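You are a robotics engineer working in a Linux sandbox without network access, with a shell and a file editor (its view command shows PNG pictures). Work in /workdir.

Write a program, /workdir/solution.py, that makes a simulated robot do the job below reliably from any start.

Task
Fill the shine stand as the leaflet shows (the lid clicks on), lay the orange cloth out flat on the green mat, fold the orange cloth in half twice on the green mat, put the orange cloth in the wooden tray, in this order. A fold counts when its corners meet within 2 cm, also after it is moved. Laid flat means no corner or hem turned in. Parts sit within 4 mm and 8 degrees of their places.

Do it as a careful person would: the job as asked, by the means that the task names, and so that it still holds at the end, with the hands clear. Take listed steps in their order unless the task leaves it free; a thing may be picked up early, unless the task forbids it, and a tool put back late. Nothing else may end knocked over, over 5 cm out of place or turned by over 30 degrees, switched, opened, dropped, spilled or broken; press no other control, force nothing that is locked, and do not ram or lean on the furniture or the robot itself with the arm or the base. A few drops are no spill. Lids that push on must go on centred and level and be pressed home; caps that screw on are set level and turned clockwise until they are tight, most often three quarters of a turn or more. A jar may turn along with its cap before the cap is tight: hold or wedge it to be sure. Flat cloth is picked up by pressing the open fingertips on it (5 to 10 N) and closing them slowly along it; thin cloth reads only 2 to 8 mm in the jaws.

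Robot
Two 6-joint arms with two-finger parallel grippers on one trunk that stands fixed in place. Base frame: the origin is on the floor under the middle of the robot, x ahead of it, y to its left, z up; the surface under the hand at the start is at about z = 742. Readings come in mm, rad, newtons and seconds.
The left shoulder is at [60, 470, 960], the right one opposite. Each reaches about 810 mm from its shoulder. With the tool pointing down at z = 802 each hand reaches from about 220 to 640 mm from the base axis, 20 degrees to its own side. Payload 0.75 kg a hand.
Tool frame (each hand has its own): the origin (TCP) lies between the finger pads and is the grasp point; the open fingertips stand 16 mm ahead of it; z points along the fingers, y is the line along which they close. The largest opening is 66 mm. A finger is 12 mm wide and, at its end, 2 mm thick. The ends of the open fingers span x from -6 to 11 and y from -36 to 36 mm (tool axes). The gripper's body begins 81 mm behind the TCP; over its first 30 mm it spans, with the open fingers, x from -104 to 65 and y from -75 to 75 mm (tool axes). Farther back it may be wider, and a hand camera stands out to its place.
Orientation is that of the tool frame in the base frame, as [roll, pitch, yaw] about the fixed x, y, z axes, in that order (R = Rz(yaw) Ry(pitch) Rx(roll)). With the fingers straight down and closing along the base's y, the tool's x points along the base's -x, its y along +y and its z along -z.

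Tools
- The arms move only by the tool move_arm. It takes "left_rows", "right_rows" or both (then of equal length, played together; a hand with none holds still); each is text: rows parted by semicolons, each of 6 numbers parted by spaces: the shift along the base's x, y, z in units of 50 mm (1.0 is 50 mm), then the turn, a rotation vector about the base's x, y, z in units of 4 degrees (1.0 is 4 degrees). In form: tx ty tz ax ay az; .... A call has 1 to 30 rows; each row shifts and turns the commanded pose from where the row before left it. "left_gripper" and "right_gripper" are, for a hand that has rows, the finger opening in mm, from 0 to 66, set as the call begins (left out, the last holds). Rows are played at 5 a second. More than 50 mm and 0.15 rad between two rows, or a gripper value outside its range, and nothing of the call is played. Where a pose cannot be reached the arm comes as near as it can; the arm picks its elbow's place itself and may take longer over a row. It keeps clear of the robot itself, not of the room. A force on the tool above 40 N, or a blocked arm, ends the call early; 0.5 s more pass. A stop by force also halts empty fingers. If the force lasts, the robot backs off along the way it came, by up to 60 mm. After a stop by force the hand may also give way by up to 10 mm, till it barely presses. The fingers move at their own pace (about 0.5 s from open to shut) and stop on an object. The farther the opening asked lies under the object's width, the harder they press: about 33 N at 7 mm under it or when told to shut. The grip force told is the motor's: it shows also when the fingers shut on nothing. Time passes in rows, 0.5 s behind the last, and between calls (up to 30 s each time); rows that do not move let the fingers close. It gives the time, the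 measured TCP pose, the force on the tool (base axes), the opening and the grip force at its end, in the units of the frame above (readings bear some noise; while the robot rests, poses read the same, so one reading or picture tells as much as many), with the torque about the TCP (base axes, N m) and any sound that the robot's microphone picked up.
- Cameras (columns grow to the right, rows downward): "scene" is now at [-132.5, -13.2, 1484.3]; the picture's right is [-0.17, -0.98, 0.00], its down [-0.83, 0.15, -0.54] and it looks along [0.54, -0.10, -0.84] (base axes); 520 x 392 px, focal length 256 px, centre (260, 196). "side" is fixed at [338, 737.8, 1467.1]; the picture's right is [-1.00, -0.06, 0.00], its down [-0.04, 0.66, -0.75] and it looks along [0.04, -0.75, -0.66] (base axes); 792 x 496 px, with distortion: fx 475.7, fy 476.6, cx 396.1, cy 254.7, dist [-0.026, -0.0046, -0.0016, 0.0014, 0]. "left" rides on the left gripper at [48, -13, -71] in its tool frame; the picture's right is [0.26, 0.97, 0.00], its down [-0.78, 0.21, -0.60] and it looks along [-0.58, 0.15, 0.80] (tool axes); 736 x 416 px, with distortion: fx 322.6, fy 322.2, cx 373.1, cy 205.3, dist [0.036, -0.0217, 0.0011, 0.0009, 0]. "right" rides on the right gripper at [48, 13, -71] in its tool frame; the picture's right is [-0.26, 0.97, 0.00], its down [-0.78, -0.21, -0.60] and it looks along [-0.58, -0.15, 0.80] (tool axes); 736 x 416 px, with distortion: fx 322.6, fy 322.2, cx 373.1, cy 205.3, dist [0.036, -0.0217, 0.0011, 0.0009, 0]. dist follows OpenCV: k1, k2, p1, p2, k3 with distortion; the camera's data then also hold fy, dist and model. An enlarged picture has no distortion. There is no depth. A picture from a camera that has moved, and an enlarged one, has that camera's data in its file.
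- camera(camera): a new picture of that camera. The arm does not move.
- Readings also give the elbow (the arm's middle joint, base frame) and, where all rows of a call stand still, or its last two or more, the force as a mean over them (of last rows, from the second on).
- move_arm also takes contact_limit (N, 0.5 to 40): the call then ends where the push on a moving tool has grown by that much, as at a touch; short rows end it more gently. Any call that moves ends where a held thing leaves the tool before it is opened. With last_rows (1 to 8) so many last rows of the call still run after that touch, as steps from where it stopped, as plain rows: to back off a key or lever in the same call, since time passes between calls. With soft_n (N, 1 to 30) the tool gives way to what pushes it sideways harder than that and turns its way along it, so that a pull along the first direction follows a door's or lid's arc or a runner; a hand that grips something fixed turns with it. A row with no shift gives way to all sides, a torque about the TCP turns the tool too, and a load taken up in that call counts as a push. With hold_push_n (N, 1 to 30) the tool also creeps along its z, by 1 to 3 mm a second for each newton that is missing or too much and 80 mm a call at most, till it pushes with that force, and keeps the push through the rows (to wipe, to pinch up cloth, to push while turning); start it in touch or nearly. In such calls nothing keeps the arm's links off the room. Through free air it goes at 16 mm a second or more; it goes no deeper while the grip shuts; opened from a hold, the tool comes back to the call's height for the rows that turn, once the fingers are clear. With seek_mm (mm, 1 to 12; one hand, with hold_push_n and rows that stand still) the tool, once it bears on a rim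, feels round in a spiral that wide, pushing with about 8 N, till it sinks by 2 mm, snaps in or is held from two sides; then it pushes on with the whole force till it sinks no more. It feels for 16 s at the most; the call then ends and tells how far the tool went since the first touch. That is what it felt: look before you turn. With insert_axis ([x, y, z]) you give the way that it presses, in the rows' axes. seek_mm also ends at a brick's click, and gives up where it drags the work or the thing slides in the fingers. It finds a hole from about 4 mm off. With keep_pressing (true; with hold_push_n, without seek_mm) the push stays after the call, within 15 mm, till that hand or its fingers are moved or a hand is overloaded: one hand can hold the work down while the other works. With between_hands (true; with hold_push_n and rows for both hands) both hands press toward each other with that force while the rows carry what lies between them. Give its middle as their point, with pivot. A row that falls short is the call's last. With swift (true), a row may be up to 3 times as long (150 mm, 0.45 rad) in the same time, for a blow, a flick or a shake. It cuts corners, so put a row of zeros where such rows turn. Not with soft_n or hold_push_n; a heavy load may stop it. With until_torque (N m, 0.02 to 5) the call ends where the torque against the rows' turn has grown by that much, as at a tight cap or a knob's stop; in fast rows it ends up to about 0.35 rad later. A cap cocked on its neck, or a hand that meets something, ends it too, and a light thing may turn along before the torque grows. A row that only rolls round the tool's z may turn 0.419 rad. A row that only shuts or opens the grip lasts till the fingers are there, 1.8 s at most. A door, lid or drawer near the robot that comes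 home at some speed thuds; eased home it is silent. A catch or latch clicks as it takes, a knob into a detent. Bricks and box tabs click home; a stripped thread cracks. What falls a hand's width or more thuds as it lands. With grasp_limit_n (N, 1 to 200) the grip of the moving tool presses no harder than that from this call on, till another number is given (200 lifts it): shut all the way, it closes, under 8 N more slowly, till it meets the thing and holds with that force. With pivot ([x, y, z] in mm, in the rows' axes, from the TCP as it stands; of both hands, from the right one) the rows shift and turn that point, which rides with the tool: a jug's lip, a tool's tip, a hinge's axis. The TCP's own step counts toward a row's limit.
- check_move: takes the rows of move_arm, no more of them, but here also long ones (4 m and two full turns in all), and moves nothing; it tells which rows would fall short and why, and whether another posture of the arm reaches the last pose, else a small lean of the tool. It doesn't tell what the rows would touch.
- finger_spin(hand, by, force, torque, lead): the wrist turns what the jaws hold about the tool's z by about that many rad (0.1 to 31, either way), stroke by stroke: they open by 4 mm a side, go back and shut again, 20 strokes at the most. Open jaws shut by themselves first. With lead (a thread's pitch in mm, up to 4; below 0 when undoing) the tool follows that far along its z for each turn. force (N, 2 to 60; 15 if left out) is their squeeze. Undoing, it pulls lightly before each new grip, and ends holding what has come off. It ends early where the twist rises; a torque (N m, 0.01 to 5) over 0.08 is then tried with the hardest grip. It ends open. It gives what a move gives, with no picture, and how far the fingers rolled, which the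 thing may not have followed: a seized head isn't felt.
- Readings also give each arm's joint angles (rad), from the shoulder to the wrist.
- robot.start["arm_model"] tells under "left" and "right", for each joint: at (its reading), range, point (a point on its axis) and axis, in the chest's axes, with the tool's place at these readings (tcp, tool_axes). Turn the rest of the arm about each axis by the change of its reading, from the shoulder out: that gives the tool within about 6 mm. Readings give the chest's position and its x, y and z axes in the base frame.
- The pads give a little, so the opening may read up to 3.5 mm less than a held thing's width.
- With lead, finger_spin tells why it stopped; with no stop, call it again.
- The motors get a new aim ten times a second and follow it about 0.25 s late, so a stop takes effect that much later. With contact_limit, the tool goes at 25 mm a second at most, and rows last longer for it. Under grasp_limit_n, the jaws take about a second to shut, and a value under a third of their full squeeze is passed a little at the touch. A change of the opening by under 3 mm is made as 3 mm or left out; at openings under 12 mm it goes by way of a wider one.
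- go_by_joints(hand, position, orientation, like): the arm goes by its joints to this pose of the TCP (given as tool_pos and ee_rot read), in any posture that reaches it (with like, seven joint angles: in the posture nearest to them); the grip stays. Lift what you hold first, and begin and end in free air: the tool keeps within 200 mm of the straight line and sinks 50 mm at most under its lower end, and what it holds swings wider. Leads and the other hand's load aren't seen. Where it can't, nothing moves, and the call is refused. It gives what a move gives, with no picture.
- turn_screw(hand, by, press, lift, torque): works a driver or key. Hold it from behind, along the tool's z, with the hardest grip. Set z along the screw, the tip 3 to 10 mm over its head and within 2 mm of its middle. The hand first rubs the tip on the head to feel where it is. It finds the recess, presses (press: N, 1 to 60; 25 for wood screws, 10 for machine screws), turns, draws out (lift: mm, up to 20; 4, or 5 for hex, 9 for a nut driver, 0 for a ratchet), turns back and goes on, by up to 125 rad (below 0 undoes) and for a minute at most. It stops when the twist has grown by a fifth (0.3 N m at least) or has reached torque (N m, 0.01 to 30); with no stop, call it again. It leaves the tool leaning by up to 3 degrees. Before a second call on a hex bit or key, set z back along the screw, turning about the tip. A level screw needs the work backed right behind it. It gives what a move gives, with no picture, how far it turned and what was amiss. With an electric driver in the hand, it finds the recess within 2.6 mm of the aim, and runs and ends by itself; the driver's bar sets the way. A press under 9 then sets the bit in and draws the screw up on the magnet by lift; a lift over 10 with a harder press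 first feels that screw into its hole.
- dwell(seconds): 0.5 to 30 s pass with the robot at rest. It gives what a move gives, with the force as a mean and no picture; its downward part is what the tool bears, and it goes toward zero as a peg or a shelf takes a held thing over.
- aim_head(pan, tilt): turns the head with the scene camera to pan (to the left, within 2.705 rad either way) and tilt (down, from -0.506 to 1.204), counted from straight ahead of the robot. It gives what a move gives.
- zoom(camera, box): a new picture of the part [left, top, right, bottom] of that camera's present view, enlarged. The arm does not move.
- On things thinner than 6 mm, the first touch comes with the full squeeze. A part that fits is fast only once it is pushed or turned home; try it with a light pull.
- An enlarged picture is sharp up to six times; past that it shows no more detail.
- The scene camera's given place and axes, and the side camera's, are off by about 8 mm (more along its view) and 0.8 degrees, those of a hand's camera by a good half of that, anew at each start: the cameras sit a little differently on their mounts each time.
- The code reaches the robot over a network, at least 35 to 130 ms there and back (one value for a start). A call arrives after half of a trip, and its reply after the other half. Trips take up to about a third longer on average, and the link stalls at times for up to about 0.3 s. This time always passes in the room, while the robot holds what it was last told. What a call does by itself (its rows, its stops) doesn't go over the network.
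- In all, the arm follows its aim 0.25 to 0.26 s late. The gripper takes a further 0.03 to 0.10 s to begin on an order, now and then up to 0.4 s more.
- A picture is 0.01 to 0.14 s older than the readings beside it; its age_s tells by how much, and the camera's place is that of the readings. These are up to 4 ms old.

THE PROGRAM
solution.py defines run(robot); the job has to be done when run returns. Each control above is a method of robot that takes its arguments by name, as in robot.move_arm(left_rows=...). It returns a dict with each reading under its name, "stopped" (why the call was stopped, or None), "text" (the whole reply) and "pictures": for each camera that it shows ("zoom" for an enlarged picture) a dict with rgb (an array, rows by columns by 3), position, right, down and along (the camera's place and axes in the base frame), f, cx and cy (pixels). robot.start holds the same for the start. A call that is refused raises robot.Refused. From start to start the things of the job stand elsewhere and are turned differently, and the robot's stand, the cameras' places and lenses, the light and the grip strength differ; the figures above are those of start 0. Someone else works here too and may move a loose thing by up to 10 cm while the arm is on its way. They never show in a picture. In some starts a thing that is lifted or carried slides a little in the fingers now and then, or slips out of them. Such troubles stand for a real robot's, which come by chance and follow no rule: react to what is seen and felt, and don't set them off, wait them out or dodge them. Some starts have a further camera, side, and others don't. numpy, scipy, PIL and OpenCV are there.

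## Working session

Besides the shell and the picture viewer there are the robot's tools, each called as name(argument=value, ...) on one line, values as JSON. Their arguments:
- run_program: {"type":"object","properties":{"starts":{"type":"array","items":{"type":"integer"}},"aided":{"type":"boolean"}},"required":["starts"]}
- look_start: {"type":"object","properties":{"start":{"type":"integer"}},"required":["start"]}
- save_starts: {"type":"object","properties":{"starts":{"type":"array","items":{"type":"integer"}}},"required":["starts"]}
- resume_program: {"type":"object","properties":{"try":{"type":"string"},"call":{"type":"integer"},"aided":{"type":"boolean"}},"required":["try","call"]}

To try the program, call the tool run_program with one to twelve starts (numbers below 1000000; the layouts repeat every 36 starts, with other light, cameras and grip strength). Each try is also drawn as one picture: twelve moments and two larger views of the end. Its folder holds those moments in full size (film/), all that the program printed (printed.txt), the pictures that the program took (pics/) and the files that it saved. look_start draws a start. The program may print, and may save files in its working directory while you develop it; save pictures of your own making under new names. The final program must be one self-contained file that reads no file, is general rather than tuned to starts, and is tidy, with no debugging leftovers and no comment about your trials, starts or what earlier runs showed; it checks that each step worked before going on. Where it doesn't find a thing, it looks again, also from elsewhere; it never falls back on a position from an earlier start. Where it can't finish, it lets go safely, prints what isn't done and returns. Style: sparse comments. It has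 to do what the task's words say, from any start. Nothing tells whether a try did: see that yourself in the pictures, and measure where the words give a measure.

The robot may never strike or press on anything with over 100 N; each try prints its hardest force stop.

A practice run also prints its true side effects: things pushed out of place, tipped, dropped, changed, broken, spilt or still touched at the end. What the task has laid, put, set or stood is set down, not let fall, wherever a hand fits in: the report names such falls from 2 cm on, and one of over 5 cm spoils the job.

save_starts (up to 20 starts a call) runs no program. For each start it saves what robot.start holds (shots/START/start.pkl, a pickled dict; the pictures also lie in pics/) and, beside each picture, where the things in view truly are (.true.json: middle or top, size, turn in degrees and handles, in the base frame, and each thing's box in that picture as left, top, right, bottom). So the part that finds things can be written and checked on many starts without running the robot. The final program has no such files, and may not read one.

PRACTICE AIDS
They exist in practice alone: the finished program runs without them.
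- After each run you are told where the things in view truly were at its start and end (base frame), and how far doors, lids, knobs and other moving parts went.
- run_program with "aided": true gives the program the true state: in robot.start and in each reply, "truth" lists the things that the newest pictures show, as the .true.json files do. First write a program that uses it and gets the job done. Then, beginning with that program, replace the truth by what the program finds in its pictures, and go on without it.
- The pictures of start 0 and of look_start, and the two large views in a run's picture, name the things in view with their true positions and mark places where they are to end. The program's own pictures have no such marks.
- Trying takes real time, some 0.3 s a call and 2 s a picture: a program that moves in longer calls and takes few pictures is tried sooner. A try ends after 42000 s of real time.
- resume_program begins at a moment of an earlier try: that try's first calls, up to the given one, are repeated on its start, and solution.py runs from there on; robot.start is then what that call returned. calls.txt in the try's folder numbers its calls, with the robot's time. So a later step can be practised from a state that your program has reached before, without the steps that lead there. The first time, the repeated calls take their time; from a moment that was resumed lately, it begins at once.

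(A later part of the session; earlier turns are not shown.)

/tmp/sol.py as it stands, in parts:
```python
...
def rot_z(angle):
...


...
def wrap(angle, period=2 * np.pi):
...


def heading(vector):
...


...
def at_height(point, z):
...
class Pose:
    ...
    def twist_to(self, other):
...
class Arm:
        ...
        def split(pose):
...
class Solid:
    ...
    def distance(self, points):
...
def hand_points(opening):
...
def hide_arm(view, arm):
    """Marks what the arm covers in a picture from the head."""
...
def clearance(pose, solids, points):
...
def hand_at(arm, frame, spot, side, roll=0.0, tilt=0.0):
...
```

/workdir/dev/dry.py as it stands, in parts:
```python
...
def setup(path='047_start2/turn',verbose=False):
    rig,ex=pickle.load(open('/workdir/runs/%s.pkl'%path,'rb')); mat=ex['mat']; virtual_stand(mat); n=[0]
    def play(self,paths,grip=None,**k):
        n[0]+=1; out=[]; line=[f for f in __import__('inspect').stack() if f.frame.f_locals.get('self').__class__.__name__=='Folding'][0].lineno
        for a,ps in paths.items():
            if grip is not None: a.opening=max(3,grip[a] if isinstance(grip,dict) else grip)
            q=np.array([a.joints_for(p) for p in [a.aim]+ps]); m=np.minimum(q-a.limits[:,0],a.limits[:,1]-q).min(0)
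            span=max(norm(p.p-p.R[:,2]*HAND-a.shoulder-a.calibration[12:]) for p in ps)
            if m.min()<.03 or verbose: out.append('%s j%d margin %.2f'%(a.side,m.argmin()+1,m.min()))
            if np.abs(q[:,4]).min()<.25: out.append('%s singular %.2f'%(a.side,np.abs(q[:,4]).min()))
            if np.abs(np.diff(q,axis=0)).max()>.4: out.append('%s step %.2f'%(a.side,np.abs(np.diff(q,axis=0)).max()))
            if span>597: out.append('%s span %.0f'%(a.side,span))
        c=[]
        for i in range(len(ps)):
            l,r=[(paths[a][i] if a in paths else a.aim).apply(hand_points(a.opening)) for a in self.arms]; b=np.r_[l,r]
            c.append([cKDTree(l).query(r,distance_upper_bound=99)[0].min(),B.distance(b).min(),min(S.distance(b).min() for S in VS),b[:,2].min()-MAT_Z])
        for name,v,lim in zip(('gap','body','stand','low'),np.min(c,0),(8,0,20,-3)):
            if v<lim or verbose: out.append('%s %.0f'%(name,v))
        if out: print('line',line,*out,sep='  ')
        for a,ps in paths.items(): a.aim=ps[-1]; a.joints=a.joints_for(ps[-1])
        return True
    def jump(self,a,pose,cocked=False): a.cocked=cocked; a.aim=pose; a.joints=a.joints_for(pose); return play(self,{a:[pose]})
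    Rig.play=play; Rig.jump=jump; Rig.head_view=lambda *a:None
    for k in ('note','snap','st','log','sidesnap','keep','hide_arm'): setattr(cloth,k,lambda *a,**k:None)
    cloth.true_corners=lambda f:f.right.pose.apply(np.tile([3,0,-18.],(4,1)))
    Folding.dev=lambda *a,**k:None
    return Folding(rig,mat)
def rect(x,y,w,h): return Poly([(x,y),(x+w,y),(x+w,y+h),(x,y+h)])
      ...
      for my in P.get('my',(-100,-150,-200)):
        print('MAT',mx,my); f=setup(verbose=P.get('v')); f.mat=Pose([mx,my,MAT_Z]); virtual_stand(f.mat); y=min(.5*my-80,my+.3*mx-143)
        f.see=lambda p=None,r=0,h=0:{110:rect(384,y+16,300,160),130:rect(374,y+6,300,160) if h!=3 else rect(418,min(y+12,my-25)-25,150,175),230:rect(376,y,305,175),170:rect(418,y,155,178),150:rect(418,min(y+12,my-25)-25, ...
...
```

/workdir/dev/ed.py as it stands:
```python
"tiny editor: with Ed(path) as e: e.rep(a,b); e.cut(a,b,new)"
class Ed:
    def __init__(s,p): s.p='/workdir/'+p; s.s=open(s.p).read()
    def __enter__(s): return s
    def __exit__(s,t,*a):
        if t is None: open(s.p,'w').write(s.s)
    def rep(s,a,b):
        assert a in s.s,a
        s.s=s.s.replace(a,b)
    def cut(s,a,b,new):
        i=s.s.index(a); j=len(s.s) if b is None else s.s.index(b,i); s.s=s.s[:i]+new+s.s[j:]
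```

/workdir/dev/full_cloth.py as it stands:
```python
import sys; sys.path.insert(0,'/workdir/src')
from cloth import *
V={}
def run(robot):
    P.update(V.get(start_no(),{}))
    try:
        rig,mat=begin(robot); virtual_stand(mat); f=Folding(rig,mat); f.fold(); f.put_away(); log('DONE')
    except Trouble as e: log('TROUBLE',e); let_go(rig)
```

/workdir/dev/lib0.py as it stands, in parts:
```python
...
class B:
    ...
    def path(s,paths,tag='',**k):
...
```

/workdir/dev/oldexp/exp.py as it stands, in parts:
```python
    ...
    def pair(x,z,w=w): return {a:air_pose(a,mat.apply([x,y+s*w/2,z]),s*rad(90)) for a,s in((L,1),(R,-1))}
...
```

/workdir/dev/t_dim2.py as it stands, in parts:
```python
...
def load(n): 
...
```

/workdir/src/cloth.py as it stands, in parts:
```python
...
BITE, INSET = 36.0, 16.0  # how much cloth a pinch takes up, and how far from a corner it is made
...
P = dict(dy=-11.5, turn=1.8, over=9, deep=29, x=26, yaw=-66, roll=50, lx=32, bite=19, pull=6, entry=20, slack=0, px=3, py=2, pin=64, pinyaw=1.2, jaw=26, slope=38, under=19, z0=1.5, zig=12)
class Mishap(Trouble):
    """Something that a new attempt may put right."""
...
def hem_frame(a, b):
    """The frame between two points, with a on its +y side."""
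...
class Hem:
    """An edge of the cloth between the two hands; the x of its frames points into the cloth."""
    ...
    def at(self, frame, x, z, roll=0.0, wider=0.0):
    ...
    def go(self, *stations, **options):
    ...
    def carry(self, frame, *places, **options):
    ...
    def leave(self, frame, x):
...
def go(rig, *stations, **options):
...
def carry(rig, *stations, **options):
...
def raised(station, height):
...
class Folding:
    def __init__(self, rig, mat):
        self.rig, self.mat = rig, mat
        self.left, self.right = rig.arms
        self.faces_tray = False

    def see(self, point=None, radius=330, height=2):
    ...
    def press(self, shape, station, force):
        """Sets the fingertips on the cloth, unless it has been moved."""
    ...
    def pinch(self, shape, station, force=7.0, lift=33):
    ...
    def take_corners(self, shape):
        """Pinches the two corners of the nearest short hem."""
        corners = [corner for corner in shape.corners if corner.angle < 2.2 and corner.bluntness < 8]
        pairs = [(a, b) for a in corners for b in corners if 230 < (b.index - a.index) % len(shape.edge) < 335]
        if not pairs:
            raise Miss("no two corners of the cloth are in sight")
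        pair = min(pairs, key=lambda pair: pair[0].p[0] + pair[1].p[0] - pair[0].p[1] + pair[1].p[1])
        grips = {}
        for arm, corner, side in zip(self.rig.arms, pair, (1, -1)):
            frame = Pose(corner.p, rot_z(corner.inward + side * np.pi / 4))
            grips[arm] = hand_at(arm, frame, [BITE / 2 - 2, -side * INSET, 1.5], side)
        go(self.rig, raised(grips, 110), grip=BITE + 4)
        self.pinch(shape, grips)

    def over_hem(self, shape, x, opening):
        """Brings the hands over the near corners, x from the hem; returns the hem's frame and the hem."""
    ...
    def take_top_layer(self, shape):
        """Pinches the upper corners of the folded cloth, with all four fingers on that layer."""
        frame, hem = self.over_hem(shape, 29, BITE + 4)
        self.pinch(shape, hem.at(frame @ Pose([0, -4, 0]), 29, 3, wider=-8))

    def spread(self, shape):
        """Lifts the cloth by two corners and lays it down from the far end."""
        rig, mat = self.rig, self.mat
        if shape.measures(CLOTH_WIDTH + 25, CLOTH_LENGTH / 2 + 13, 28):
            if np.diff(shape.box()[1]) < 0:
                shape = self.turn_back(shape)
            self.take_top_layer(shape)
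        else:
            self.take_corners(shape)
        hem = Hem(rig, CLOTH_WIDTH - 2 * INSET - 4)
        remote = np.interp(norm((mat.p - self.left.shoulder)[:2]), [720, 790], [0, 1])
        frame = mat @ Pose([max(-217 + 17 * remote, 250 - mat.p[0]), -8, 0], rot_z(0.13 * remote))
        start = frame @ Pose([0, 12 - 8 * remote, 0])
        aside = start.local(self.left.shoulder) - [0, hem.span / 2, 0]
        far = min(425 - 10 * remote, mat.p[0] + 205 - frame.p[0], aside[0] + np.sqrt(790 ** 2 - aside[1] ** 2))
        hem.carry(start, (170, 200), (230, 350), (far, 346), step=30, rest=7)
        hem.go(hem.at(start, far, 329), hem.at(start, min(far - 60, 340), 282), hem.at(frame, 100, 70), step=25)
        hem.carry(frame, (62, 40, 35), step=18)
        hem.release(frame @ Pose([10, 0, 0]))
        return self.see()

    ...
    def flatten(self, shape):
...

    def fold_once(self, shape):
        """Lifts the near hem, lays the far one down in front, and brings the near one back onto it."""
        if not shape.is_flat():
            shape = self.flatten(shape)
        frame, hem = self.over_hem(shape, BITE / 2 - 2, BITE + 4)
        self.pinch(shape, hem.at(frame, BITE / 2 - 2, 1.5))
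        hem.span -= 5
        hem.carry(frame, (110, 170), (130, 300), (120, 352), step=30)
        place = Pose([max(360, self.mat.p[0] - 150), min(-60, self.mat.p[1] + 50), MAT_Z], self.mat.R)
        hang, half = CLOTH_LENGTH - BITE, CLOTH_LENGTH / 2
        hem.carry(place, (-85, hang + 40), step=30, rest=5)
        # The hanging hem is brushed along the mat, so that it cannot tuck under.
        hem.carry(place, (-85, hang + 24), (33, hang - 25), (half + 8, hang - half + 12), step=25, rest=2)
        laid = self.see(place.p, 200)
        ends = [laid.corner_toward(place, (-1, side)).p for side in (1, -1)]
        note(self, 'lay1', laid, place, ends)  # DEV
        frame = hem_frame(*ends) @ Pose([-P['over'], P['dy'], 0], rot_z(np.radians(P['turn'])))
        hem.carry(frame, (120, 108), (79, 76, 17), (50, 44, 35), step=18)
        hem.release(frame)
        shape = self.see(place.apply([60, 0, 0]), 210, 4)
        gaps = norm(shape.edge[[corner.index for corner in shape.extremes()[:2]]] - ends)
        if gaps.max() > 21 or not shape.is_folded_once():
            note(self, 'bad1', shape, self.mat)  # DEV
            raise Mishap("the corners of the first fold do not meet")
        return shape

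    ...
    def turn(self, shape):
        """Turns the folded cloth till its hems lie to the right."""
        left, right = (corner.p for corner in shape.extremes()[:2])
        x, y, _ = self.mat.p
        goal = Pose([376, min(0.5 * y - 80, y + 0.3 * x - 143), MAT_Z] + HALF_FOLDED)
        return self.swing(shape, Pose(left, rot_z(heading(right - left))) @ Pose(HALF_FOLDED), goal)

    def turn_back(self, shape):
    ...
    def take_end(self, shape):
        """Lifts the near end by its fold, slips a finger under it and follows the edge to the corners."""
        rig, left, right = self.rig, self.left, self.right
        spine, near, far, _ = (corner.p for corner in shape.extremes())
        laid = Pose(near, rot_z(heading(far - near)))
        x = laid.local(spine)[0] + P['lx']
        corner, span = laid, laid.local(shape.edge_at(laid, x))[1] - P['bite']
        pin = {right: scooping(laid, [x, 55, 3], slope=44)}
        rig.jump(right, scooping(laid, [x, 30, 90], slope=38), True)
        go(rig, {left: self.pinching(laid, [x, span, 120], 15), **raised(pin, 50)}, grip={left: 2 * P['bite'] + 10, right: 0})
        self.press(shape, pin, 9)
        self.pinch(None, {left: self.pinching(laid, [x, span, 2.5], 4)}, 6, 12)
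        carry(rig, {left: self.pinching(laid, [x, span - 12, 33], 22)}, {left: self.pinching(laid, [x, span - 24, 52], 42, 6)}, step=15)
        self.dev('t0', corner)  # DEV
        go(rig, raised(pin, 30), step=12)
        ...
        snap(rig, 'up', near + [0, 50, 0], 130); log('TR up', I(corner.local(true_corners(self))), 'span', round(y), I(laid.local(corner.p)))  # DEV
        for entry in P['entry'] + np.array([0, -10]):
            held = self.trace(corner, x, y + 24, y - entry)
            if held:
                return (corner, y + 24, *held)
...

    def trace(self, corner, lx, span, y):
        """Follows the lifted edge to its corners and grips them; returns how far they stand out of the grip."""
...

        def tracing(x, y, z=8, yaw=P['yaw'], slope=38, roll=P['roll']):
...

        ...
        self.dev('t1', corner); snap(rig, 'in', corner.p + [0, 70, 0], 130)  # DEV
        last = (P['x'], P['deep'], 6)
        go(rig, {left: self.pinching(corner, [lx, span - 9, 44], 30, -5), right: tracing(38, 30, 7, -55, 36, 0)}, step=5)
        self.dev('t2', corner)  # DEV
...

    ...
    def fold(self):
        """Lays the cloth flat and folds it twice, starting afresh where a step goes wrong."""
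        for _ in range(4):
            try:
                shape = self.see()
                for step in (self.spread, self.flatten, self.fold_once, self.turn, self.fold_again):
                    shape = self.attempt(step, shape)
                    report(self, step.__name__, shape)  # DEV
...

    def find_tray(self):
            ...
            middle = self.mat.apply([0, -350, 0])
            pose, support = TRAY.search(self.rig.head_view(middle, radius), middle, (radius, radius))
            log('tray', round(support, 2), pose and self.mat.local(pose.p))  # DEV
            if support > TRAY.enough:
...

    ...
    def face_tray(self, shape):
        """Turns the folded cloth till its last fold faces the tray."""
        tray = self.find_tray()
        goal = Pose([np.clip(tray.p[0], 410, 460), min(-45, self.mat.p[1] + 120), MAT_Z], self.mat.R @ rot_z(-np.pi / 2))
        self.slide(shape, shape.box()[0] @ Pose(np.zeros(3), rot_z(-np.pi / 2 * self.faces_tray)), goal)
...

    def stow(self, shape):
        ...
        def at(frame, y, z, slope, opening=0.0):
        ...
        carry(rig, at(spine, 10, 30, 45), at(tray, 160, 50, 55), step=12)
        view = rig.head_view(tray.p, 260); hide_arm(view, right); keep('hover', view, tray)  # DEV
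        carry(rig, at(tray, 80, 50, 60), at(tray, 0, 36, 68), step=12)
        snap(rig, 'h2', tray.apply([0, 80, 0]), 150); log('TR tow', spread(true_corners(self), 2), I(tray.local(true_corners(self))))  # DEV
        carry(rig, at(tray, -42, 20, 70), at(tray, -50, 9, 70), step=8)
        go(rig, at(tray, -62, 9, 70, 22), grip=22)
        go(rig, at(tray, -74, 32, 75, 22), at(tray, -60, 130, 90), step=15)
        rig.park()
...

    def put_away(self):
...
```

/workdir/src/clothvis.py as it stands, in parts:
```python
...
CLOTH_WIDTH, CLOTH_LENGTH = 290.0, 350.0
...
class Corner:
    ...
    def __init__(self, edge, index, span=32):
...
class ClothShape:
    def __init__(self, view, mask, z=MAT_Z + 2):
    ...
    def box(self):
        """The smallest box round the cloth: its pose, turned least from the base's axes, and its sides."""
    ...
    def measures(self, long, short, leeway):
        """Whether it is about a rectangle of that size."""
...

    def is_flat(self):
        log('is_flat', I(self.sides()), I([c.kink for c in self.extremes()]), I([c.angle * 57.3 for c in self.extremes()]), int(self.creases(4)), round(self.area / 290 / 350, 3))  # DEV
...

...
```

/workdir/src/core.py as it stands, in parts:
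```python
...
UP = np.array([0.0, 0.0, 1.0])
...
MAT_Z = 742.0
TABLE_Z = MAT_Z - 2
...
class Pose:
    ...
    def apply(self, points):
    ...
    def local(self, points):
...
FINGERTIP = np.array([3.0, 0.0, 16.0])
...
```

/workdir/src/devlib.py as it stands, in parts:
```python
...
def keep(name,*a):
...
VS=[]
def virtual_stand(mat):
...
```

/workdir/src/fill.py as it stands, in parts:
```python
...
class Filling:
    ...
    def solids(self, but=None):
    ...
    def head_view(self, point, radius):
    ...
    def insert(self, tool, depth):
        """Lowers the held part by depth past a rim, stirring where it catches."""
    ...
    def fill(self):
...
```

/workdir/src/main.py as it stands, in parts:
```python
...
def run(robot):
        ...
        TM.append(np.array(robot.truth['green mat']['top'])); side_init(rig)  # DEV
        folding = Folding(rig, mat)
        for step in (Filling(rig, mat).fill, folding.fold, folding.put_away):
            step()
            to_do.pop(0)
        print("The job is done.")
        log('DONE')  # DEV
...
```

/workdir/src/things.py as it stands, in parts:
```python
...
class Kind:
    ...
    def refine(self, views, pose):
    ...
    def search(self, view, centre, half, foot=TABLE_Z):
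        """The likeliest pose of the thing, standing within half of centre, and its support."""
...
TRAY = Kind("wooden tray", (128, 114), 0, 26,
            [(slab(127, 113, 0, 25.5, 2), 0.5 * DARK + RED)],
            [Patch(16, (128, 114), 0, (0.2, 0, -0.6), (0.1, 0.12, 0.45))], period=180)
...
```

```bash
cd /workdir && PYTHONPATH=dev python3 - <<'EOF'
from ed import Ed
with Ed('dev/dry.py') as e:
    e.rep("        if out: print('line'","""        if np.min(c,0)[2]<20:
            k=np.argmin([S.distance(b).min() for S in VS]); q=b[VS[k].distance(b).argmin()]; out.append('solid %d at %s tool %s tip %s'%(k,I(q),I((paths[self.left][-1] if self.left in paths else self.left.aim).local(q)),I((paths[self.left][-1] if self.left in paths else self.left.aim).apply(FINGERTIP))))
        if out: print('line'""")
EOF
cd tmp; python3 ../dev/dry.py "mx=[445],my=[-150,-200]" | grep -E 'MAT|stand|j[0-9]'; cd ..; grep -n -B2 -A1 "close.*stand 1[01]$" runs/071_start16/log.txt | cut -c1-160 | head -20; grep -h "close" runs/072*/log.txt | awk '{print $5,$7,$9}' | sort -k3 -n | head -3; cat src/core.py | sed -n '/^class Arm/,$p'
```

```text
MAT 445 -150
line  278  stand 11  solid 1 at [453,107,826] tool [-38,76,-101] tip [408,-27,795]
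line  280  stand 11  solid 1 at [453,107,826] tool [-38,76,-101] tip [408,-27,795]
line  282  stand -0  solid 1 at [452,117,818] tool [-38,76,-89] tip [408,-9,795]
line  302  stand -0  solid 1 at [452,117,818] tool [-38,76,-89] tip [408,-9,795]
line  303  stand -0  solid 1 at [452,117,818] tool [-38,76,-89] tip [408,-9,795]
line  304  stand -0  solid 1 at [452,117,818] tool [-38,76,-89] tip [408,-9,795]
line  307  stand 1  solid 1 at [432,118,832] tool [-24,76,-78] tip [408,6,786]
line  309  stand 14  solid 1 at [423,117,837] tool [-24,76,-78] tip [408,10,777]
MAT 445 -200
line  278  stand 11  solid 1 at [453,57,826] tool [-38,76,-101] tip [408,-77,795]
line  280  stand 11  solid 1 at [453,57,826] tool [-38,76,-101] tip [408,-77,795]
line  282  stand -0  solid 1 at [452,67,818] tool [-38,76,-89] tip [408,-59,795]
line  302  stand -0  solid 1 at [452,67,818] tool [-38,76,-89] tip [408,-59,795]
line  303  stand -0  solid 1 at [452,67,818] tool [-38,76,-89] tip [408,-59,795]
line  304  stand -0  solid 1 at [452,67,818] tool [-38,76,-89] tip [408,-59,795]
line  307  stand 1  solid 1 at [432,68,832] tool [-24,76,-78] tip [408,-44,786]
line  309  stand 14  solid 1 at [423,67,837] tool [-24,76,-78] tip [408,-40,777]
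line  346  stand 18  solid 2 at [471,21,856] tool [-38,76,-78] tip [455,-80,780]
1-still 1797 4
2:TEXT close 13 gap 999 body 198 stand 10
3:TEXT close 14 gap 999 body 198 stand 10
4:TEXT close 15 gap 999 body 198 stand 10
5-shut 16 l 2.4 2.2 -0.3 F-2 2 10 o2.1 r -1.5 1.0 -0.3 F-1 0 10 o2.3
1 190 999
11 3 999
18 3 999
class Arm:
    def __init__(self, side, start):
        self.side = side
        model = start["arm_model"][side]
        self.shoulder = np.round(np.add(model["point"][1], start["chest position"]))
        self.sense = np.sign(model["axis"][0][2])
        self.limits = np.delete(model["range"], 2, 0)
        self.calibration = np.zeros(15)
        # How far each joint's command has to lead it while it turns backward, and forward.
        self.lead = np.array([[-3, -26, -23, -4, -5, -8], [3, -4, 0, 4, 5, 8]]) / 1000
        self.drift = np.zeros(6)
        self.push = np.zeros(3)
        self.read(start)
        self.mount_as_read = self.reading.inverse() @ View(start["pictures"][side]).pose
        self.command = self.reading
        self.aim = self.pose

    def read(self, reply):
        axes = Rotation.from_euler("xyz", reply[self.side + "_ee_rot"]).as_matrix()
        self.reading = Pose(reply[self.side + "_tool_pos"], axes)
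        self.cocked = reply[self.side + "_joint angles"][5] < 0  # the wrist is bent back
        self.joints = self.inverse(self.reading)
        self.opening = reply[self.side + "_opening"]
        self.force = np.array(reply.get(self.side + "_mean force", reply[self.side + "_force"]))

    def chain(self, q):
        """Tool pose, and a point and the direction of each joint's axis."""
        waist = rot_z(self.sense * q[0])
        elbow = self.shoulder + waist @ rot_y(q[1] + ELBOW_OFFSET) @ UP * UPPER_ARM
        forearm = waist @ rot_y(q[1] + q[2]) @ rot_z(self.sense * q[3])
        wrist = elbow + forearm[:, 2] * FOREARM
        axes = forearm @ rot_y(q[4]) @ rot_z(self.sense * q[5])
        points = [self.shoulder, self.shoulder, elbow, wrist, wrist, wrist]
        directions = [self.sense * UP, waist[:, 1], waist[:, 1], self.sense * forearm[:, 2],
                      forearm[:, 1], self.sense * axes[:, 2]]
        return Pose(wrist + axes[:, 2] * HAND, axes), np.array(points), np.array(directions)

    def forward(self, q):
        return self.chain(q)[0]

    def inverse(self, pose):
        wrist = pose.p - pose.R[:, 2] * HAND - self.shoulder
        span = min(norm(wrist), UPPER_ARM + FOREARM - 0.01)
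        lift = np.arccos((span ** 2 + UPPER_ARM ** 2 - FOREARM ** 2) / (2 * span * UPPER_ARM))
        bend = np.arccos((span ** 2 - UPPER_ARM ** 2 - FOREARM ** 2) / (2 * UPPER_ARM * FOREARM))
        q0 = heading(wrist)
        q1 = np.arctan2(norm(wrist[:2]), wrist[2]) - lift - ELBOW_OFFSET
        q2 = bend + ELBOW_OFFSET
        m = (rot_z(q0) @ rot_y(q1 + q2)).T @ pose.R
        q3, q4, q5 = heading(m[:, 2]), np.arccos(np.clip(m[2, 2], -1, 1)), np.arctan2(m[2, 1], -m[2, 0])
        if self.cocked:
            q3, q4, q5 = wrap(q3 + np.pi), -q4, wrap(q5 + np.pi)
        return np.array([self.sense * q0, q1, q2, self.sense * q3, q4, self.sense * q5])

    def true_pose(self, q, calibration):
        return self.forward(q + calibration[:6]).shifted(calibration[12:])

    def mount(self, calibration):
        return self.mount_as_read.moved(calibration[6:12])

    def camera(self, q, calibration):
        return self.true_pose(q, calibration) @ self.mount(calibration)

    @property
    def pose(self):
        return self.true_pose(self.joints, self.calibration)

    def joints_for(self, pose):
        return self.inverse(pose.shifted(-self.calibration[12:])) - self.calibration[:6]

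    def reaches(self, pose, margin=12.0):
        wrist = pose.p - pose.R[:, 2] * HAND - self.calibration[12:]
        return norm(wrist - self.shoulder) < UPPER_ARM + FOREARM - margin

    def overreach(self, wrists, ways):
        """By about how many mm the wrist's places, with the tool along ways, lie beyond easy reach."""
        wrists = wrists - self.shoulder - self.calibration[12:]
        span, out = norm(wrists), unit(wrists * [1, 1, 0])
        lift = np.arccos(np.minimum(span / (UPPER_ARM + FOREARM), 1))
        pitch = np.arccos(wrists[..., 2] / span)
        forearm = out * np.sin(pitch + lift)[..., None] + UP * np.cos(pitch + lift)[..., None]
        bend = np.arccos(np.clip((forearm * ways).sum(-1), -1, 1))
        return np.max([0 * span, span - UPPER_ARM - FOREARM + 17, 200 * (0.2 - bend),
                       150 * (pitch - lift - ELBOW_OFFSET - self.calibration[1] - self.limits[1, 1] + 0.04)], 0)

    def can_take(self, pose):
        q = self.joints_for(pose)
        return (self.reaches(pose) and q[4] > 0.25
                and (q > self.limits[:, 0] + 0.08).all() and (q < self.limits[:, 1] - 0.08).all())

    def outward(self, point):
        return heading(np.asarray(point) - self.shoulder)

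    def tool(self, point, yaw, lean=0.0):
        """The tool at point, turned by yaw, its fingers leaning away from the shoulder."""
        out = self.outward(point)
        return Pose(point, rot_z(out) @ rot_y(-lean) @ rot_z(yaw - out) @ TOOL_DOWN)

    @property
    def home(self):
        return self.tool(self.shoulder + [230, 0, 70], 0.0)

    def eased(self, pose, margin=14.0):
        """The pose, leaning further where the arm would not reach it."""
        lean = rot(0.03 * np.cross(towards(self.outward(pose.p)), UP))
        for _ in range(50):
            if not self.reaches(pose, margin):
                pose = Pose(pose.p, lean @ pose.R)
        return pose

    def easy_tool(self, point, yaw, lean=0.0):
        return self.eased(self.tool(point, yaw, lean), 25)

    def give(self, pose):
        """How far each joint yields to a force at the tool."""
        _, points, directions = self.chain(self.joints_for(pose))
        return np.cross(directions, pose.p - points) / STIFFNESS[:, None]

    def straining(self, pose, force):
        """The pose to aim at so as to push with force while held at pose."""
        return self.true_pose(self.joints_for(pose) + self.give(pose) @ force, self.calibration)

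    def row(self, pose, push):
        """The next row, allowing for the sag, friction and give of the joints."""
        q, levers = self.joints_for(pose), self.give(pose)
        change = q - self.joints_for(self.aim) + levers @ (push - self.push)
        self.drift = np.clip(self.drift + change / 0.0015, -1, 1)
        backward, forward = self.lead[0] - [0, 0.02 * (np.sin(q[1]) - 0.2), 0, 0, 0, 0], self.lead[1]
        lead = backward + (forward - backward) * (self.drift + 1) / 2
        twist = self.command.twist_to(self.forward(q + lead + levers @ push))
        twist /= max(1, norm(twist[:3]) / 49.5, norm(twist[3:]) / 0.148)
        self.command, self.aim, self.push = self.command.moved(twist), pose, push
        return " ".join("%.5f" % v for v in np.r_[twist[:3] / 50, np.degrees(twist[3:]) / 4])

    def learn(self):
        """Adapts the leads to what a move in free air fell short by."""
        miss = np.clip(self.joints_for(self.aim) - self.joints, -0.008, 0.008)
        self.lead += 0.45 * miss * np.array([self.drift < -0.7, self.drift > 0.7])

    def restart(self, command):
        self.aim, self.command, self.push, self.drift = self.pose, command, np.zeros(3), np.zeros(6)

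    def line(self, start, goal, count):
        """Poses along a straight line; the tool turns the way that the wrist allows."""
        def split(pose):
            swing = np.cross(-UP, pose.R[:, 2])
            swing = unit(swing) * np.arccos(np.clip(-pose.R[2, 2], -1, 1))
            out = self.outward(pose.p)
            return np.r_[pose.p, swing, out + wrap(Pose(pose.p, rot(-swing) @ pose.R).yaw - out)]

        a, b = split(start), split(goal)
        count = max(count, int(np.ceil(norm((b - a)[3:]) / 0.125)))
        return [Pose(v[:3], rot(v[3:6]) @ rot_z(v[6]) @ TOOL_DOWN) for v in np.linspace(a, b, count + 1)[1:]]


class Rig:
    """The robot, in a frame in which the mat lies level."""

    def __init__(self, robot):
        self.robot = robot
        self.left, self.right = self.arms = [Arm(side, robot.start) for side in ("left", "right")]
        self.head = None
        self.reply = robot.start
        self.snaps = 0

    def take(self, reply):
        self.reply = reply
        self.snaps += any(line.startswith("heard") and ("snap" in line or "click" in line)
                          for line in reply["text"].splitlines())
        for arm in self.arms:
            arm.read(reply)
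        return reply

    def play(self, paths, grip=None, push=None, free=True, **options):
        """Plays equally long lists of poses; each hand's push (N) goes over to push on the way."""
        count = len(next(iter(paths.values())))
        pushes = {arm: np.linspace(arm.push, np.zeros(3) if push is None else push, count + 1)[1:] for arm in paths}
        for first in range(0, count, 30):
            call = dict(options)
            for arm, poses in paths.items():
                rows = map(arm.row, poses[first:first + 30], pushes[arm][first:first + 30])
                call[arm.side + "_rows"] = ";".join(rows)
                if grip is not None:
                    call[arm.side + "_gripper"] = float(grip[arm] if isinstance(grip, dict) else grip)
            reply = self.take(self.robot.move_arm(**call))
            if reply["stopped"] or "out of reach" in reply["text"]:
                for arm in paths:
                    self.jump(arm, arm.pose.shifted(2 * UP), arm.cocked)
                return False
        if free and push is None:
            for arm in paths:
                arm.learn()
        return True

    def move(self, routes, step=40.0, rows=1, rest=0, **options):
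        """Moves each hand through its list of poses in straight lines, step mm a row."""
        paths = {arm: [arm.aim] for arm in routes}
        for goals in zip(*routes.values()):
            legs = [(arm, paths[arm][-1], goal) for arm, goal in zip(routes, goals)]
            count = max(len(arm.line(a, b, max(rows, int(np.ceil(norm(b.p - a.p) / step))))) for arm, a, b in legs)
            for arm, a, b in legs:
                paths[arm] += arm.line(a, b, count)
        return self.play({arm: path[1:] + path[-1:] * rest for arm, path in paths.items()}, **options)

    def settle(self, goals, tolerance=1.0, tries=4):
        """Corrects the hands in free air until they are at their goals."""
        for _ in range(tries):
            off = [arm for arm, goal in goals.items()
                   if norm(arm.pose.twist_to(goal) * [1, 1, 0.5, 50, 50, 20]) > tolerance]
            if not off:
                break
            for arm in off:
                arm.aim, arm.drift = arm.pose, np.zeros(6)
            self.move({arm: [goals[arm]] for arm in off}, step=10, rest=1)

    def jump(self, arm, pose, cocked=False):
        """An absolute move, after which the commanded pose is known."""
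        arm.cocked = cocked
        q = arm.joints_for(pose) + arm.lead.mean(0)
        command = arm.forward(q)
        try:
            done = not self.take(self.robot.go_by_joints(
                hand=arm.side, position=command.p.tolist(), like=np.insert(q, 2, 0).tolist(),
                orientation=Rotation.from_matrix(command.R).as_euler("xyz").tolist()))["stopped"]
        except self.robot.Refused:
            done = False
            arm.read(self.reply)
        arm.restart(command if done else arm.reading)
        return done

    def park(self, *arms):
        for arm in arms or self.arms:
            if arm.cocked:
                self.jump(arm, arm.home)
        self.move({arm: [arm.home] for arm in arms or self.arms})

    def head_view(self, point, radius):
        """An enlarged picture from the head that reaches radius mm to each side of point."""
        size = self.head.size
        half = np.minimum(radius * self.head.scale(point) * size / size[0], size / 2)
        centre = np.clip(self.head.project(point), half, size - half)
        box = [float(v) for v in np.r_[centre - half, centre + half]]
        return View(self.robot.zoom(camera="scene", box=box)["pictures"]["zoom"]).placed(self.head.pose)
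```

```bash
cd /workdir && python3 - <<'EOF'
import json,glob,numpy as np
for s in range(18):
    for f in glob.glob('shots/%d/**/*scene*.true.json'%s,recursive=True)[:1]:
        d=json.load(open(f)); d=d if isinstance(d,list) else d.get('things',d)
        t={x['name']:x for x in d}
        if 'orange cloth' in t and 'green mat' in t:
            m=np.array(t['green mat']['top']); print(s,m[:2],(np.array(t['orange cloth']['own_corners'])-m).astype(int).tolist(),t['orange cloth']['lies_open'])
EOF
PYTHONPATH=dev python3 - <<'EOF'
from ed import Ed
with Ed('src/cloth.py') as e:
    e.rep("y + 0.3 * x - 143","y + 0.45 * x - 232")
with Ed('dev/dry.py') as e:
    e.rep("my+.3*mx-143","my+.45*mx-232")
EOF
cd tmp; python3 ../dev/dry.py "mx=[445,495,545],my=[-50,-100,-150,-200]" | cut -c1-60
```

```text
0 [ 495. -100.] [[138, 58, 3], [141, -100, 1], [-81, -111, 1], [-99, 155, 1]] 0.52
1 [ 445. -100.] [[100, 143, 2], [162, -2, 1], [-28, -99, 1], [-165, 129, 1]] 0.52
2 [ 495. -100.] [[43, 155, 2], [127, 24, 1], [-57, -106, 1], [-219, 105, 1]] 0.52
3 [ 495. -100.] [[55, 98, 2], [118, -47, 1], [-85, -142, 1], [-208, 92, 1]] 0.52
4 [ 495. -100.] [[92, 142, 3], [181, 11, 1], [5, -119, 1], [-164, 86, 1]] 0.52
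5 [ 545. -150.] [[43, 139, 2], [140, 14, 1], [-33, -125, 1], [-209, 67, 1]] 0.51
6 [ 495. -100.] [[100, 37, 2], [127, -119, 1], [-92, -166, 1], [-160, 89, 1]] 0.52
7 [ 445. -150.] [[71, 154, 2], [158, 22, 1], [-21, -109, 1], [-184, 96, 1]] 0.51
8 [ 495. -200.] [[148, 119, 2], [193, -32, 1], [-24, -97, 1], [-114, 146, 1]] 0.52
9 [ 495. -100.] [[65, 177, 2], [150, 41, 1], [-30, -81, 1], [-194, 125, 1]] 0.52
10 [ 495. -100.] [[92, 134, 1], [173, -4, 1], [-13, -124, 1], [-167, 91, 3]] 0.52
11 [ 495. -100.] [[150, 88, 2], [187, -66, 1], [-34, -125, 1], [-111, 128, 1]] 0.53
12 [ 545. -200.] [[48, 113, 2], [112, -32, 1], [-90, -128, 1], [-215, 104, 1]] 0.52
13 [ 545. -150.] [[133, 36, 2], [178, -115, 1], [-33, -182, 1], [-127, 61, 1]] 0.52
14 [ 445. -100.] [[157, 45, 2], [199, -108, 1], [-13, -178, 1], [-114, 71, 1]] 0.53
15 [ 495. -150.] [[57, 72, 1], [118, -74, 1], [-86, -168, 1], [-206, 72, 1]] 0.53
16 [ 545. -150.] [[149, 49, 2], [177, -107, 1], [-37, -153, 1], [-112, 99, 1]] 0.52
17 [ 495. -100.] [[109, 46, 2], [136, -109, 1], [-82, -153, 1], [-148, 101, 1]] 0.52
MAT 445 -50
line  438  gap 8
MAT 445 -100
line  282  stand 14  solid 1 at [453,153,826] tool [-38,76,-
line  302  stand 14  solid 1 at [453,153,826] tool [-38,76,-
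line  303  stand 14  solid 1 at [453,153,826] tool [-38,76,-
line  304  stand 14  solid 1 at [453,153,826] tool [-38,76,-
line  307  stand 15  solid 1 at [446,146,833] tool [-38,76,-
line  438  gap 8
MAT 445 -150
line  282  stand 14  solid 1 at [453,103,826] tool [-38,76,-
line  302  stand 14  solid 1 at [453,103,826] tool [-38,76,-
line  303  stand 14  solid 1 at [453,103,826] tool [-38,76,-
line  304  stand 14  solid 1 at [453,103,826] tool [-38,76,-
line  307  stand 15  solid 1 at [446,96,833] tool [-38,76,-7
line  438  gap 8
MAT 445 -200
line  282  stand 14  solid 1 at [453,53,826] tool [-38,76,-1
line  302  stand 14  solid 1 at [453,53,826] tool [-38,76,-1
line  303  stand 14  solid 1 at [453,53,826] tool [-38,76,-1
line  304  stand 14  solid 1 at [453,53,826] tool [-38,76,-1
line  307  stand 15  solid 1 at [446,46,833] tool [-38,76,-7
line  346  stand 18  solid 2 at [471,21,856] tool [-38,76,-7
MAT 495 -50
MAT 495 -100
MAT 495 -150
MAT 495 -200
MAT 545 -50
MAT 545 -100
MAT 545 -150
MAT 545 -200
```

```bash
cd /workdir/tmp && sed -n 11,16p ../runs/071_start16/calls.txt | cut -c1-200; cat > t.py <<'EOF'
import sys; sys.argv=sys.argv[:1]; sys.path.insert(0,'/workdir/dev')
from dry import *
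import json,glob
f=setup()
for s in range(18):
    d=json.load(open(glob.glob('../shots/%d/**/*scene*.true.json'%s,recursive=True)[0])); d=d if isinstance(d,list) else d.get('things',d)
    t={x['name']:x for x in d}; m=np.array(t['green mat']['top']); c=np.array(t['orange cloth']['own_corners'])
    out=[]
    for mm in (m,[545,-200,742],[445,-200,742],[545,-100,742]):
        cc=c-m+mm; virtual_stand(Pose(mm))
        F=Pose(at_height(cc[3],742),rot_z(heading(cc[3]-cc[2])-np.pi/2-0.25))
        p=hand_at(f.left,F,[16,-16,1.5],1); b=p.apply(hand_points(40)); ds=[S.distance(b).min() for S in VS]
        out.append('%d/%.0f lean %.0f'%(np.argmin(ds),min(ds),np.degrees(np.arccos(-p.R[2,2]))))
    print(s,'yaw %.0f'%np.degrees(F.yaw),*out,sep=' | ')
EOF
python3 t.py
```

```text
11 13.6 s move_arm
12 14.6 s move_arm
13 14.7 s zoom
14 16.1 s move_arm
15 17.1 s move_arm
16 18.5 s move_arm
0 | yaw -10 | 1/47 lean 0 | 0/-4 lean 38 | 1/32 lean 8 | 1/47 lean 0
1 | yaw 17 | 0/105 lean 0 | 0/90 lean 16 | 0/102 lean 4 | 0/105 lean 0
2 | yaw 23 | 0/149 lean 0 | 0/142 lean 14 | 0/147 lean 4 | 0/149 lean 0
3 | yaw 13 | 0/152 lean 0 | 0/130 lean 20 | 0/141 lean 10 | 0/152 lean 0
4 | yaw 25 | 0/129 lean 0 | 0/102 lean 26 | 0/114 lean 14 | 0/125 lean 4
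5 | yaw 28 | 0/156 lean 12 | 0/148 lean 24 | 0/154 lean 14 | 0/164 lean 0
6 | yaw 1 | 0/126 lean 0 | 0/83 lean 34 | 0/99 lean 16 | 0/118 lean 4
7 | yaw 24 | 0/132 lean 0 | 0/114 lean 22 | 0/124 lean 10 | 0/132 lean 0
8 | yaw 6 | 1/67 lean 14 | 1/51 lean 24 | 1/74 lean 6 | 1/79 lean 0
9 | yaw 24 | 0/124 lean 0 | 0/118 lean 12 | 0/123 lean 2 | 0/124 lean 0
10 | yaw 21 | 0/129 lean 0 | 0/100 lean 26 | 0/115 lean 12 | 0/126 lean 2
11 | yaw 3 | 1/80 lean 0 | 0/39 lean 32 | 0/69 lean 12 | 1/75 lean 4
12 | yaw 14 | 0/133 lean 16 | 0/133 lean 16 | 0/142 lean 6 | 0/148 lean 0
13 | yaw 7 | 0/75 lean 32 | 0/67 lean 52 | 0/78 lean 28 | 0/91 lean 18
14 | yaw 8 | 0/114 lean 0 | 0/54 lean 54 | 0/66 lean 26 | 0/78 lean 18
15 | yaw 12 | 0/157 lean 6 | 0/134 lean 26 | 0/147 lean 14 | 0/165 lean 0
16 | yaw 2 | 0/46 lean 26 | 0/38 lean 48 | 0/56 lean 20 | 0/72 lean 12
17 | yaw 0 | 0/114 lean 0 | 0/70 lean 32 | 0/89 lean 14 | 0/106 lean 4
```

```bash
cd /workdir/tmp && cat > t.py <<'EOF'
import sys,glob,pickle; sys.path.insert(0,'/workdir/src')
import devlib
from things import *
ims=[]
for f in sorted(glob.glob('/workdir/runs/07*/k*hover.pkl')):
    view,tray=pickle.load(open(f,'rb'))
    p,s=TRAY.search(view,tray.p,(260,260)); q,s2=TRAY.refine([view],Pose(at_height(tray.p,TABLE_Z),tray.R))
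    print(f.split('/')[3],round(s,2),p and tray.twist_to(Pose(p.p,rot_z(wrap(p.yaw,np.pi))))[[0,1,5]]*[1,1,57],round(s2,2),tray.twist_to(q)[[0,1,5]]*[1,1,57])
    ims.append(view.rgb[...,::-1])
cv2.imwrite('v.png',np.hstack(ims[:3]))
EOF
python3 t.py; grep -h "^tray\|in tray\|TR tow\|RESULT stow" ../runs/072*/log.txt | cut -c1-120 | head -40
```

```text
072_start0 0.83 [-0.3 -1.2 -0.1] 0.85 [-0.3 -1.2 -0.1]
072_start13 0.8 [-0.2 -0.9 -0. ] 0.8 [-0.2 -0.9 -0. ]
072_start16 0.85 [-0.3 -0.7 -0.1] 0.85 [-0.3 -0.7 -0.1]
072_start3 0.98 [-0.2 -0.9 -0.1] 0.98 [-0.2 -0.9 -0.1]
072_start5 0.86 [-0.3 -0.6 -0.1] 0.86 [-0.3 -0.6 -0. ]
072_start6 0.92 [-0.3 -0.8 -0. ] 0.92 [-0.3 -0.8 -0. ]
072_start9 0.91 [-0.3 -0.6 -0. ] 0.91 [-0.3 -0.6 -0. ]
tray 0.82 [ -30.3 -349.5   -2. ]
tray 0.82 [ -30.2 -349.4   -2. ]
TR tow xy 11 3d 14 [[-92,108,32],[-87,106,26],[-85,108,28],[-84,100,23]]
RESULT stow xy 18 3d 18 [[-117,-261,7],[-113,-266,6],[-111,-262,5],[-110,-278,9]]
in tray -24 [184,158]
tray 1.0 [ -30.3 -349.7   -2. ]
tray 1.0 [ -30.3 -349.6   -2. ]
TR tow xy 17 3d 17 [[-90,111,36],[-86,110,31],[-85,108,25],[-73,109,35]]
RESULT stow xy 16 3d 16 [[-120,-260,7],[-115,-262,6],[-115,-266,4],[-105,-266,9]]
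in tray -24 [190,164]
tray 1.0 [ -30.1 -349.8   -2. ]
tray 1.0 [ -30.  -349.7   -2. ]
TR tow xy 16 3d 20 [[-100,107,36],[-97,109,29],[-84,109,28],[-92,99,20]]
RESULT stow xy 21 3d 21 [[-125,-263,12],[-122,-265,8],[-110,-265,4],[-120,-283,10]]
in tray -28 [193,159]
tray 0.92 [ -30.3 -349.6   -2. ]
tray 0.93 [ -30.2 -349.5   -2. ]
TR tow xy 12 3d 16 [[-87,110,35],[-88,106,27],[-87,108,26],[-78,102,24]]
RESULT stow xy 19 3d 19 [[-113,-260,6],[-114,-267,5],[-113,-266,4],[-104,-277,9]]
in tray -23 [185,161]
tray 1.0 [ -30.1 -349.8   -2. ]
tray 1.0 [ -30.1 -349.8   -2. ]
tray 1.0 [ -30.1 -349.9   -2. ]
TR tow xy 9 3d 18 [[-88,112,32],[-81,108,25],[-85,106,15],[-82,105,26]]
RESULT stow xy 15 3d 16 [[-116,-264,4],[-108,-271,4],[-112,-276,4],[-111,-278,9]]
in tray -26 [177,165]
tray 1.0 [ -30.1 -349.7   -2. ]
tray 1.0 [ -30.1 -349.7   -2. ]
TR tow xy 13 3d 21 [[-90,115,36],[-83,110,27],[-87,107,17],[-80,106,28]]
RESULT stow xy 17 3d 18 [[-117,-257,5],[-111,-266,5],[-114,-271,4],[-107,-271,9]]
in tray -20 [191,161]
tray 1.0 [ -30.1 -349.8   -2. ]
tray 1.0 [ -30.  -349.8   -2. ]
TR tow xy 12 3d 18 [[-87,112,32],[-91,109,27],[-93,105,17],[-81,105,26]]
RESULT stow xy 14 3d 15 [[-114,-262,6],[-118,-265,5],[-120,-271,4],[-108,-275,9]]
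in tray -23 [182,167]
```

View /workdir/tmp/v.png

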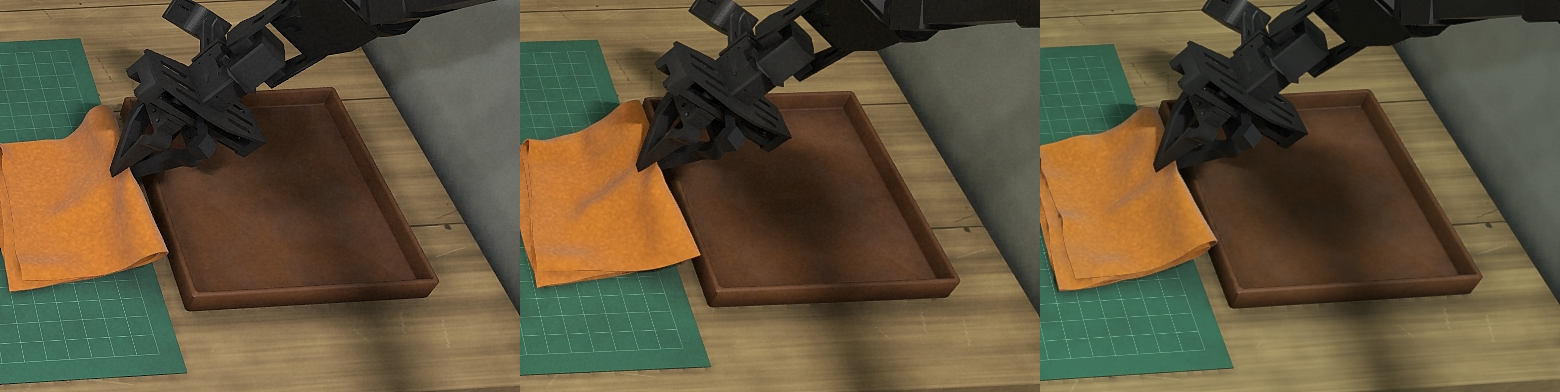

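```bash
cd /workdir && PYTHONPATH=dev python3 - <<'EOF'
from ed import Ed
with Ed('src/cloth.py') as e:
    e.rep('''    def __init__(self, rig, mat):
        self.rig, self.mat = rig, mat
        self.left''','''    def __init__(self, rig, mat, obstacles):
        self.rig, self.mat, self.obstacles = rig, mat, obstacles
        self.left''')
    e.rep('''            frame = Pose(corner.p, rot_z(corner.inward + side * np.pi / 4))
            grips[arm] = hand_at(arm, frame, [BITE / 2 - 2, -side * INSET, 1.5], side)
''','''            frame = Pose(corner.p, rot_z(corner.inward + side * np.pi / 4))
            grips[arm] = max((hand_at(arm, frame @ Pose([BITE / 2 - 2, -side * INSET, 0], rot_z(turn)), 1.5 * UP, side)
                              for turn in (0, 0.15, 0.3, 0.45, 0.6)),
                             key=lambda grip: min(clearance(grip, self.obstacles, hand_points(40)), 12))
''')
    e.rep('''        go(self.rig, raised(grips, 110), grip=BITE + 4)
        self.pinch(shape, grips)
''','''        go(self.rig, raised(grips, 110), grip=BITE + 4)
        self.pinch(shape, grips)
        return hem_frame(pair[0].p, pair[1].p), Hem(self.rig, CLOTH_WIDTH - 2 * INSET - 4)
''')
    e.rep('''        self.pinch(shape, hem.at(frame @ Pose([0, -4, 0]), 29, 3, wider=-8))
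''','''        frame, hem.span = frame @ Pose([0, -4, 0]), hem.span - 8
        self.pinch(shape, hem.at(frame, 29, 3))
        return frame, hem
''')
    e.cut("        if shape.measures(CLOTH_WIDTH + 25","        remote = ","        _, hem = self.take_corners(shape)\n")
    e.cut("    def fold_once(self","        laid = self.see(place.p, 200)",'''    def lay_free_hem(self, frame, hem):
        """Lifts the cloth and lays its hanging half down in front; returns where that hem lies."""
        hem.span -= 5
        hem.carry(frame, (110, 170), (130, 300), (120, 352), step=30)
        place = Pose([max(360, self.mat.p[0] - 150), min(-60, self.mat.p[1] + 50), MAT_Z], self.mat.R)
        hang, half = CLOTH_LENGTH - BITE, CLOTH_LENGTH / 2
        hem.carry(place, (-85, hang + 40), step=30, rest=5)
        # The hanging hem is brushed along the mat, so that it cannot tuck under.
        hem.carry(place, (-85, hang + 24), (33, hang - 25), (half + 8, hang - half + 12), step=25, rest=2)
        return place

    def turn_over(self, shape):
        """Opens the cloth out so that its other hem comes to lie in front."""
        if shape.is_doubled() and np.diff(shape.box()[1]) < 0:
            shape = self.turn_back(shape)
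        frame, hem = self.take_top_layer(shape) if shape.is_doubled() else self.take_corners(shape)
        place = self.lay_free_hem(frame, hem)
        hem.carry(place, (215, 70), (215, 22), step=18)
        hem.go(hem.at(place, 215, 22), grip=44)
        hem.leave(place, 200)
        return self.see()

    def fold_once(self, shape):
        """Lifts the near hem, lays the far one down in front, and brings the near one back onto it."""
        if not shape.is_flat():
            shape = self.flatten(shape)
        frame, hem = self.over_hem(shape, BITE / 2 - 2, BITE + 4)
        self.pinch(shape, hem.at(frame, BITE / 2 - 2, 1.5))
        place = self.lay_free_hem(frame, hem)
''')
    e.rep("self.press(shape, pin, 9)","self.press(shape, pin, P['hold'])")
    e.rep("pull=6,","pull=6, hold=13,")
    e.rep('''        for entry in P['entry'] + np.array([0, -10]):
            held = self.trace(corner, x, y + 24, y - entry)
''','''        for entry, depth in ((20, P['deep']), (10, 35), (26, 41)):
            held = self.trace(corner, x, y + 24, y - entry, depth)
''')
    e.rep("def trace(self, corner, lx, span, y):","def trace(self, corner, lx, span, y, depth):")
    e.rep("last = (P['x'], P['deep'], 6)","last = (P['x'], depth, 6)")
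    e.rep("tracing(38, 30, 7, -55, 36, 0)","tracing(38, depth + 5, 7, -55, 36, 0)")
    e.rep('''        for _ in range(4):
            try:
                shape = self.see()
                for step in (self.spread, self.flatten, self.fold_once, self.turn, self.fold_again):
''','''        steps = [self.turn_over, self.spread, self.flatten, self.fold_once, self.turn, self.fold_again]
        for round_ in range(5):
            try:
                shape = self.see()
                afresh = round_ in (2, 4) or round_ > 0 and shape.is_doubled()
                for step in steps[0 if afresh else 1:]:
                    if P.get('fail') == step.__name__: P['fail'] = None; raise Mishap('forced')  # DEV
''')
    e.rep('''            pose, support = TRAY.search(self.rig.head_view(middle, radius), middle, (radius, radius))
''','''            view = self.rig.head_view(middle, radius)
            hide_arm(view, self.right)
            pose, support = TRAY.search(view, middle, (radius, radius))
''')
    e.rep("        view = rig.head_view(tray.p, 260); hide_arm(view, right); keep('hover', view, tray)  # DEV\n","        tray = self.find_tray()\n")
    e.rep("at(tray, -42, 20, 70), at(tray, -50, 9, 70)","at(tray, -42, 20, 74), at(tray, -50, 9, 75)")
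    e.rep("at(tray, -62, 9, 70, 22)","at(tray, -62, 9, 75, 22)")
    e.rep("at(tray, -74, 32, 75, 22)","at(tray, -74, 32, 82, 22)")
with Ed('src/clothvis.py') as e:
    e.rep('''    def is_flat(self):''','''    def is_doubled(self):
        return self.measures(CLOTH_WIDTH + 25, CLOTH_LENGTH / 2 + 13, 28)

    def is_flat(self):''')
with Ed('src/main.py') as e:
    e.rep('''        folding = Folding(rig, mat)
        for step in (Filling(rig, mat).fill, folding.fold, folding.put_away):
            step()
            to_do.pop(0)
''','''        filling = Filling(rig, mat)
        filling.fill()
        to_do.pop(0)
        folding = Folding(rig, mat, filling.solids()[1:])
        folding.fold()
        to_do.pop(0)
        folding.put_away()
''')
with Ed('dev/full_cloth.py') as e:
    e.rep("Folding(rig,mat)","Folding(rig,mat,VS)")
    e.rep("V={}","V={11:dict(fail='turn'),17:dict(fail='fold_again')}")
with Ed('dev/dry.py') as e: e.rep("Folding(rig,mat)","Folding(rig,mat,VS)")
EOF
cp dev/full_cloth.py solution.py; cd tmp; python3 ../dev/dry.py "mx=[545],my=[-200]"; cat > t.py <<'EOF'
import sys; sys.argv=sys.argv[:1]; sys.path.insert(0,'/workdir/dev')
from dry import *
for mx,my in ((445,-100),(495,-100),(545,-200)):
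    print(mx,my); f=setup(); f.mat=Pose([mx,my,MAT_Z]); virtual_stand(f.mat); f.see=lambda *a:None
    f.turn_over(rect(max(300,mx-210),min(-60,my+50)-130,175,305))
EOF
python3 t.py; ls ../cache
```

```text
MAT 545 -200
445 -100
line  216  stand 12  solid 2 at [506,134,858] tool [-38,48,-101] tip [575,70,765]
line  217  stand 12  solid 2 at [506,134,858] tool [-38,48,-101] tip [575,70,765]
line  218  stand 11  solid 2 at [529,102,893] tool [-8,30,7] tip [560,90,893]
495 -100
line  216  stand -8  solid 2 at [558,154,845] tool [-62,0,-81] tip [575,70,765]
line  217  stand -8  solid 2 at [558,154,845] tool [-62,0,-81] tip [575,70,765]
line  218  stand 5  solid 2 at [539,98,886] tool [-5,22,16] tip [560,90,893]
545 -200
line  216  stand -7  solid 1 at [548,79,811] tool [-50,24,-94] tip [610,-20,766]
line  217  stand -7  solid 1 at [548,79,811] tool [-50,24,-94] tip [610,-20,766]
line  218  stand -2  solid 2 at [576,10,884] tool [-6,22,12] tip [595,0,894]
0.pkl
1.pkl
10.pkl
11.pkl
12.pkl
13.pkl
14.pkl
15.pkl
16.pkl
17.pkl
2.pkl
3.pkl
39.pkl
4.pkl
5.pkl
6.pkl
7.pkl
8.pkl
9.pkl
```

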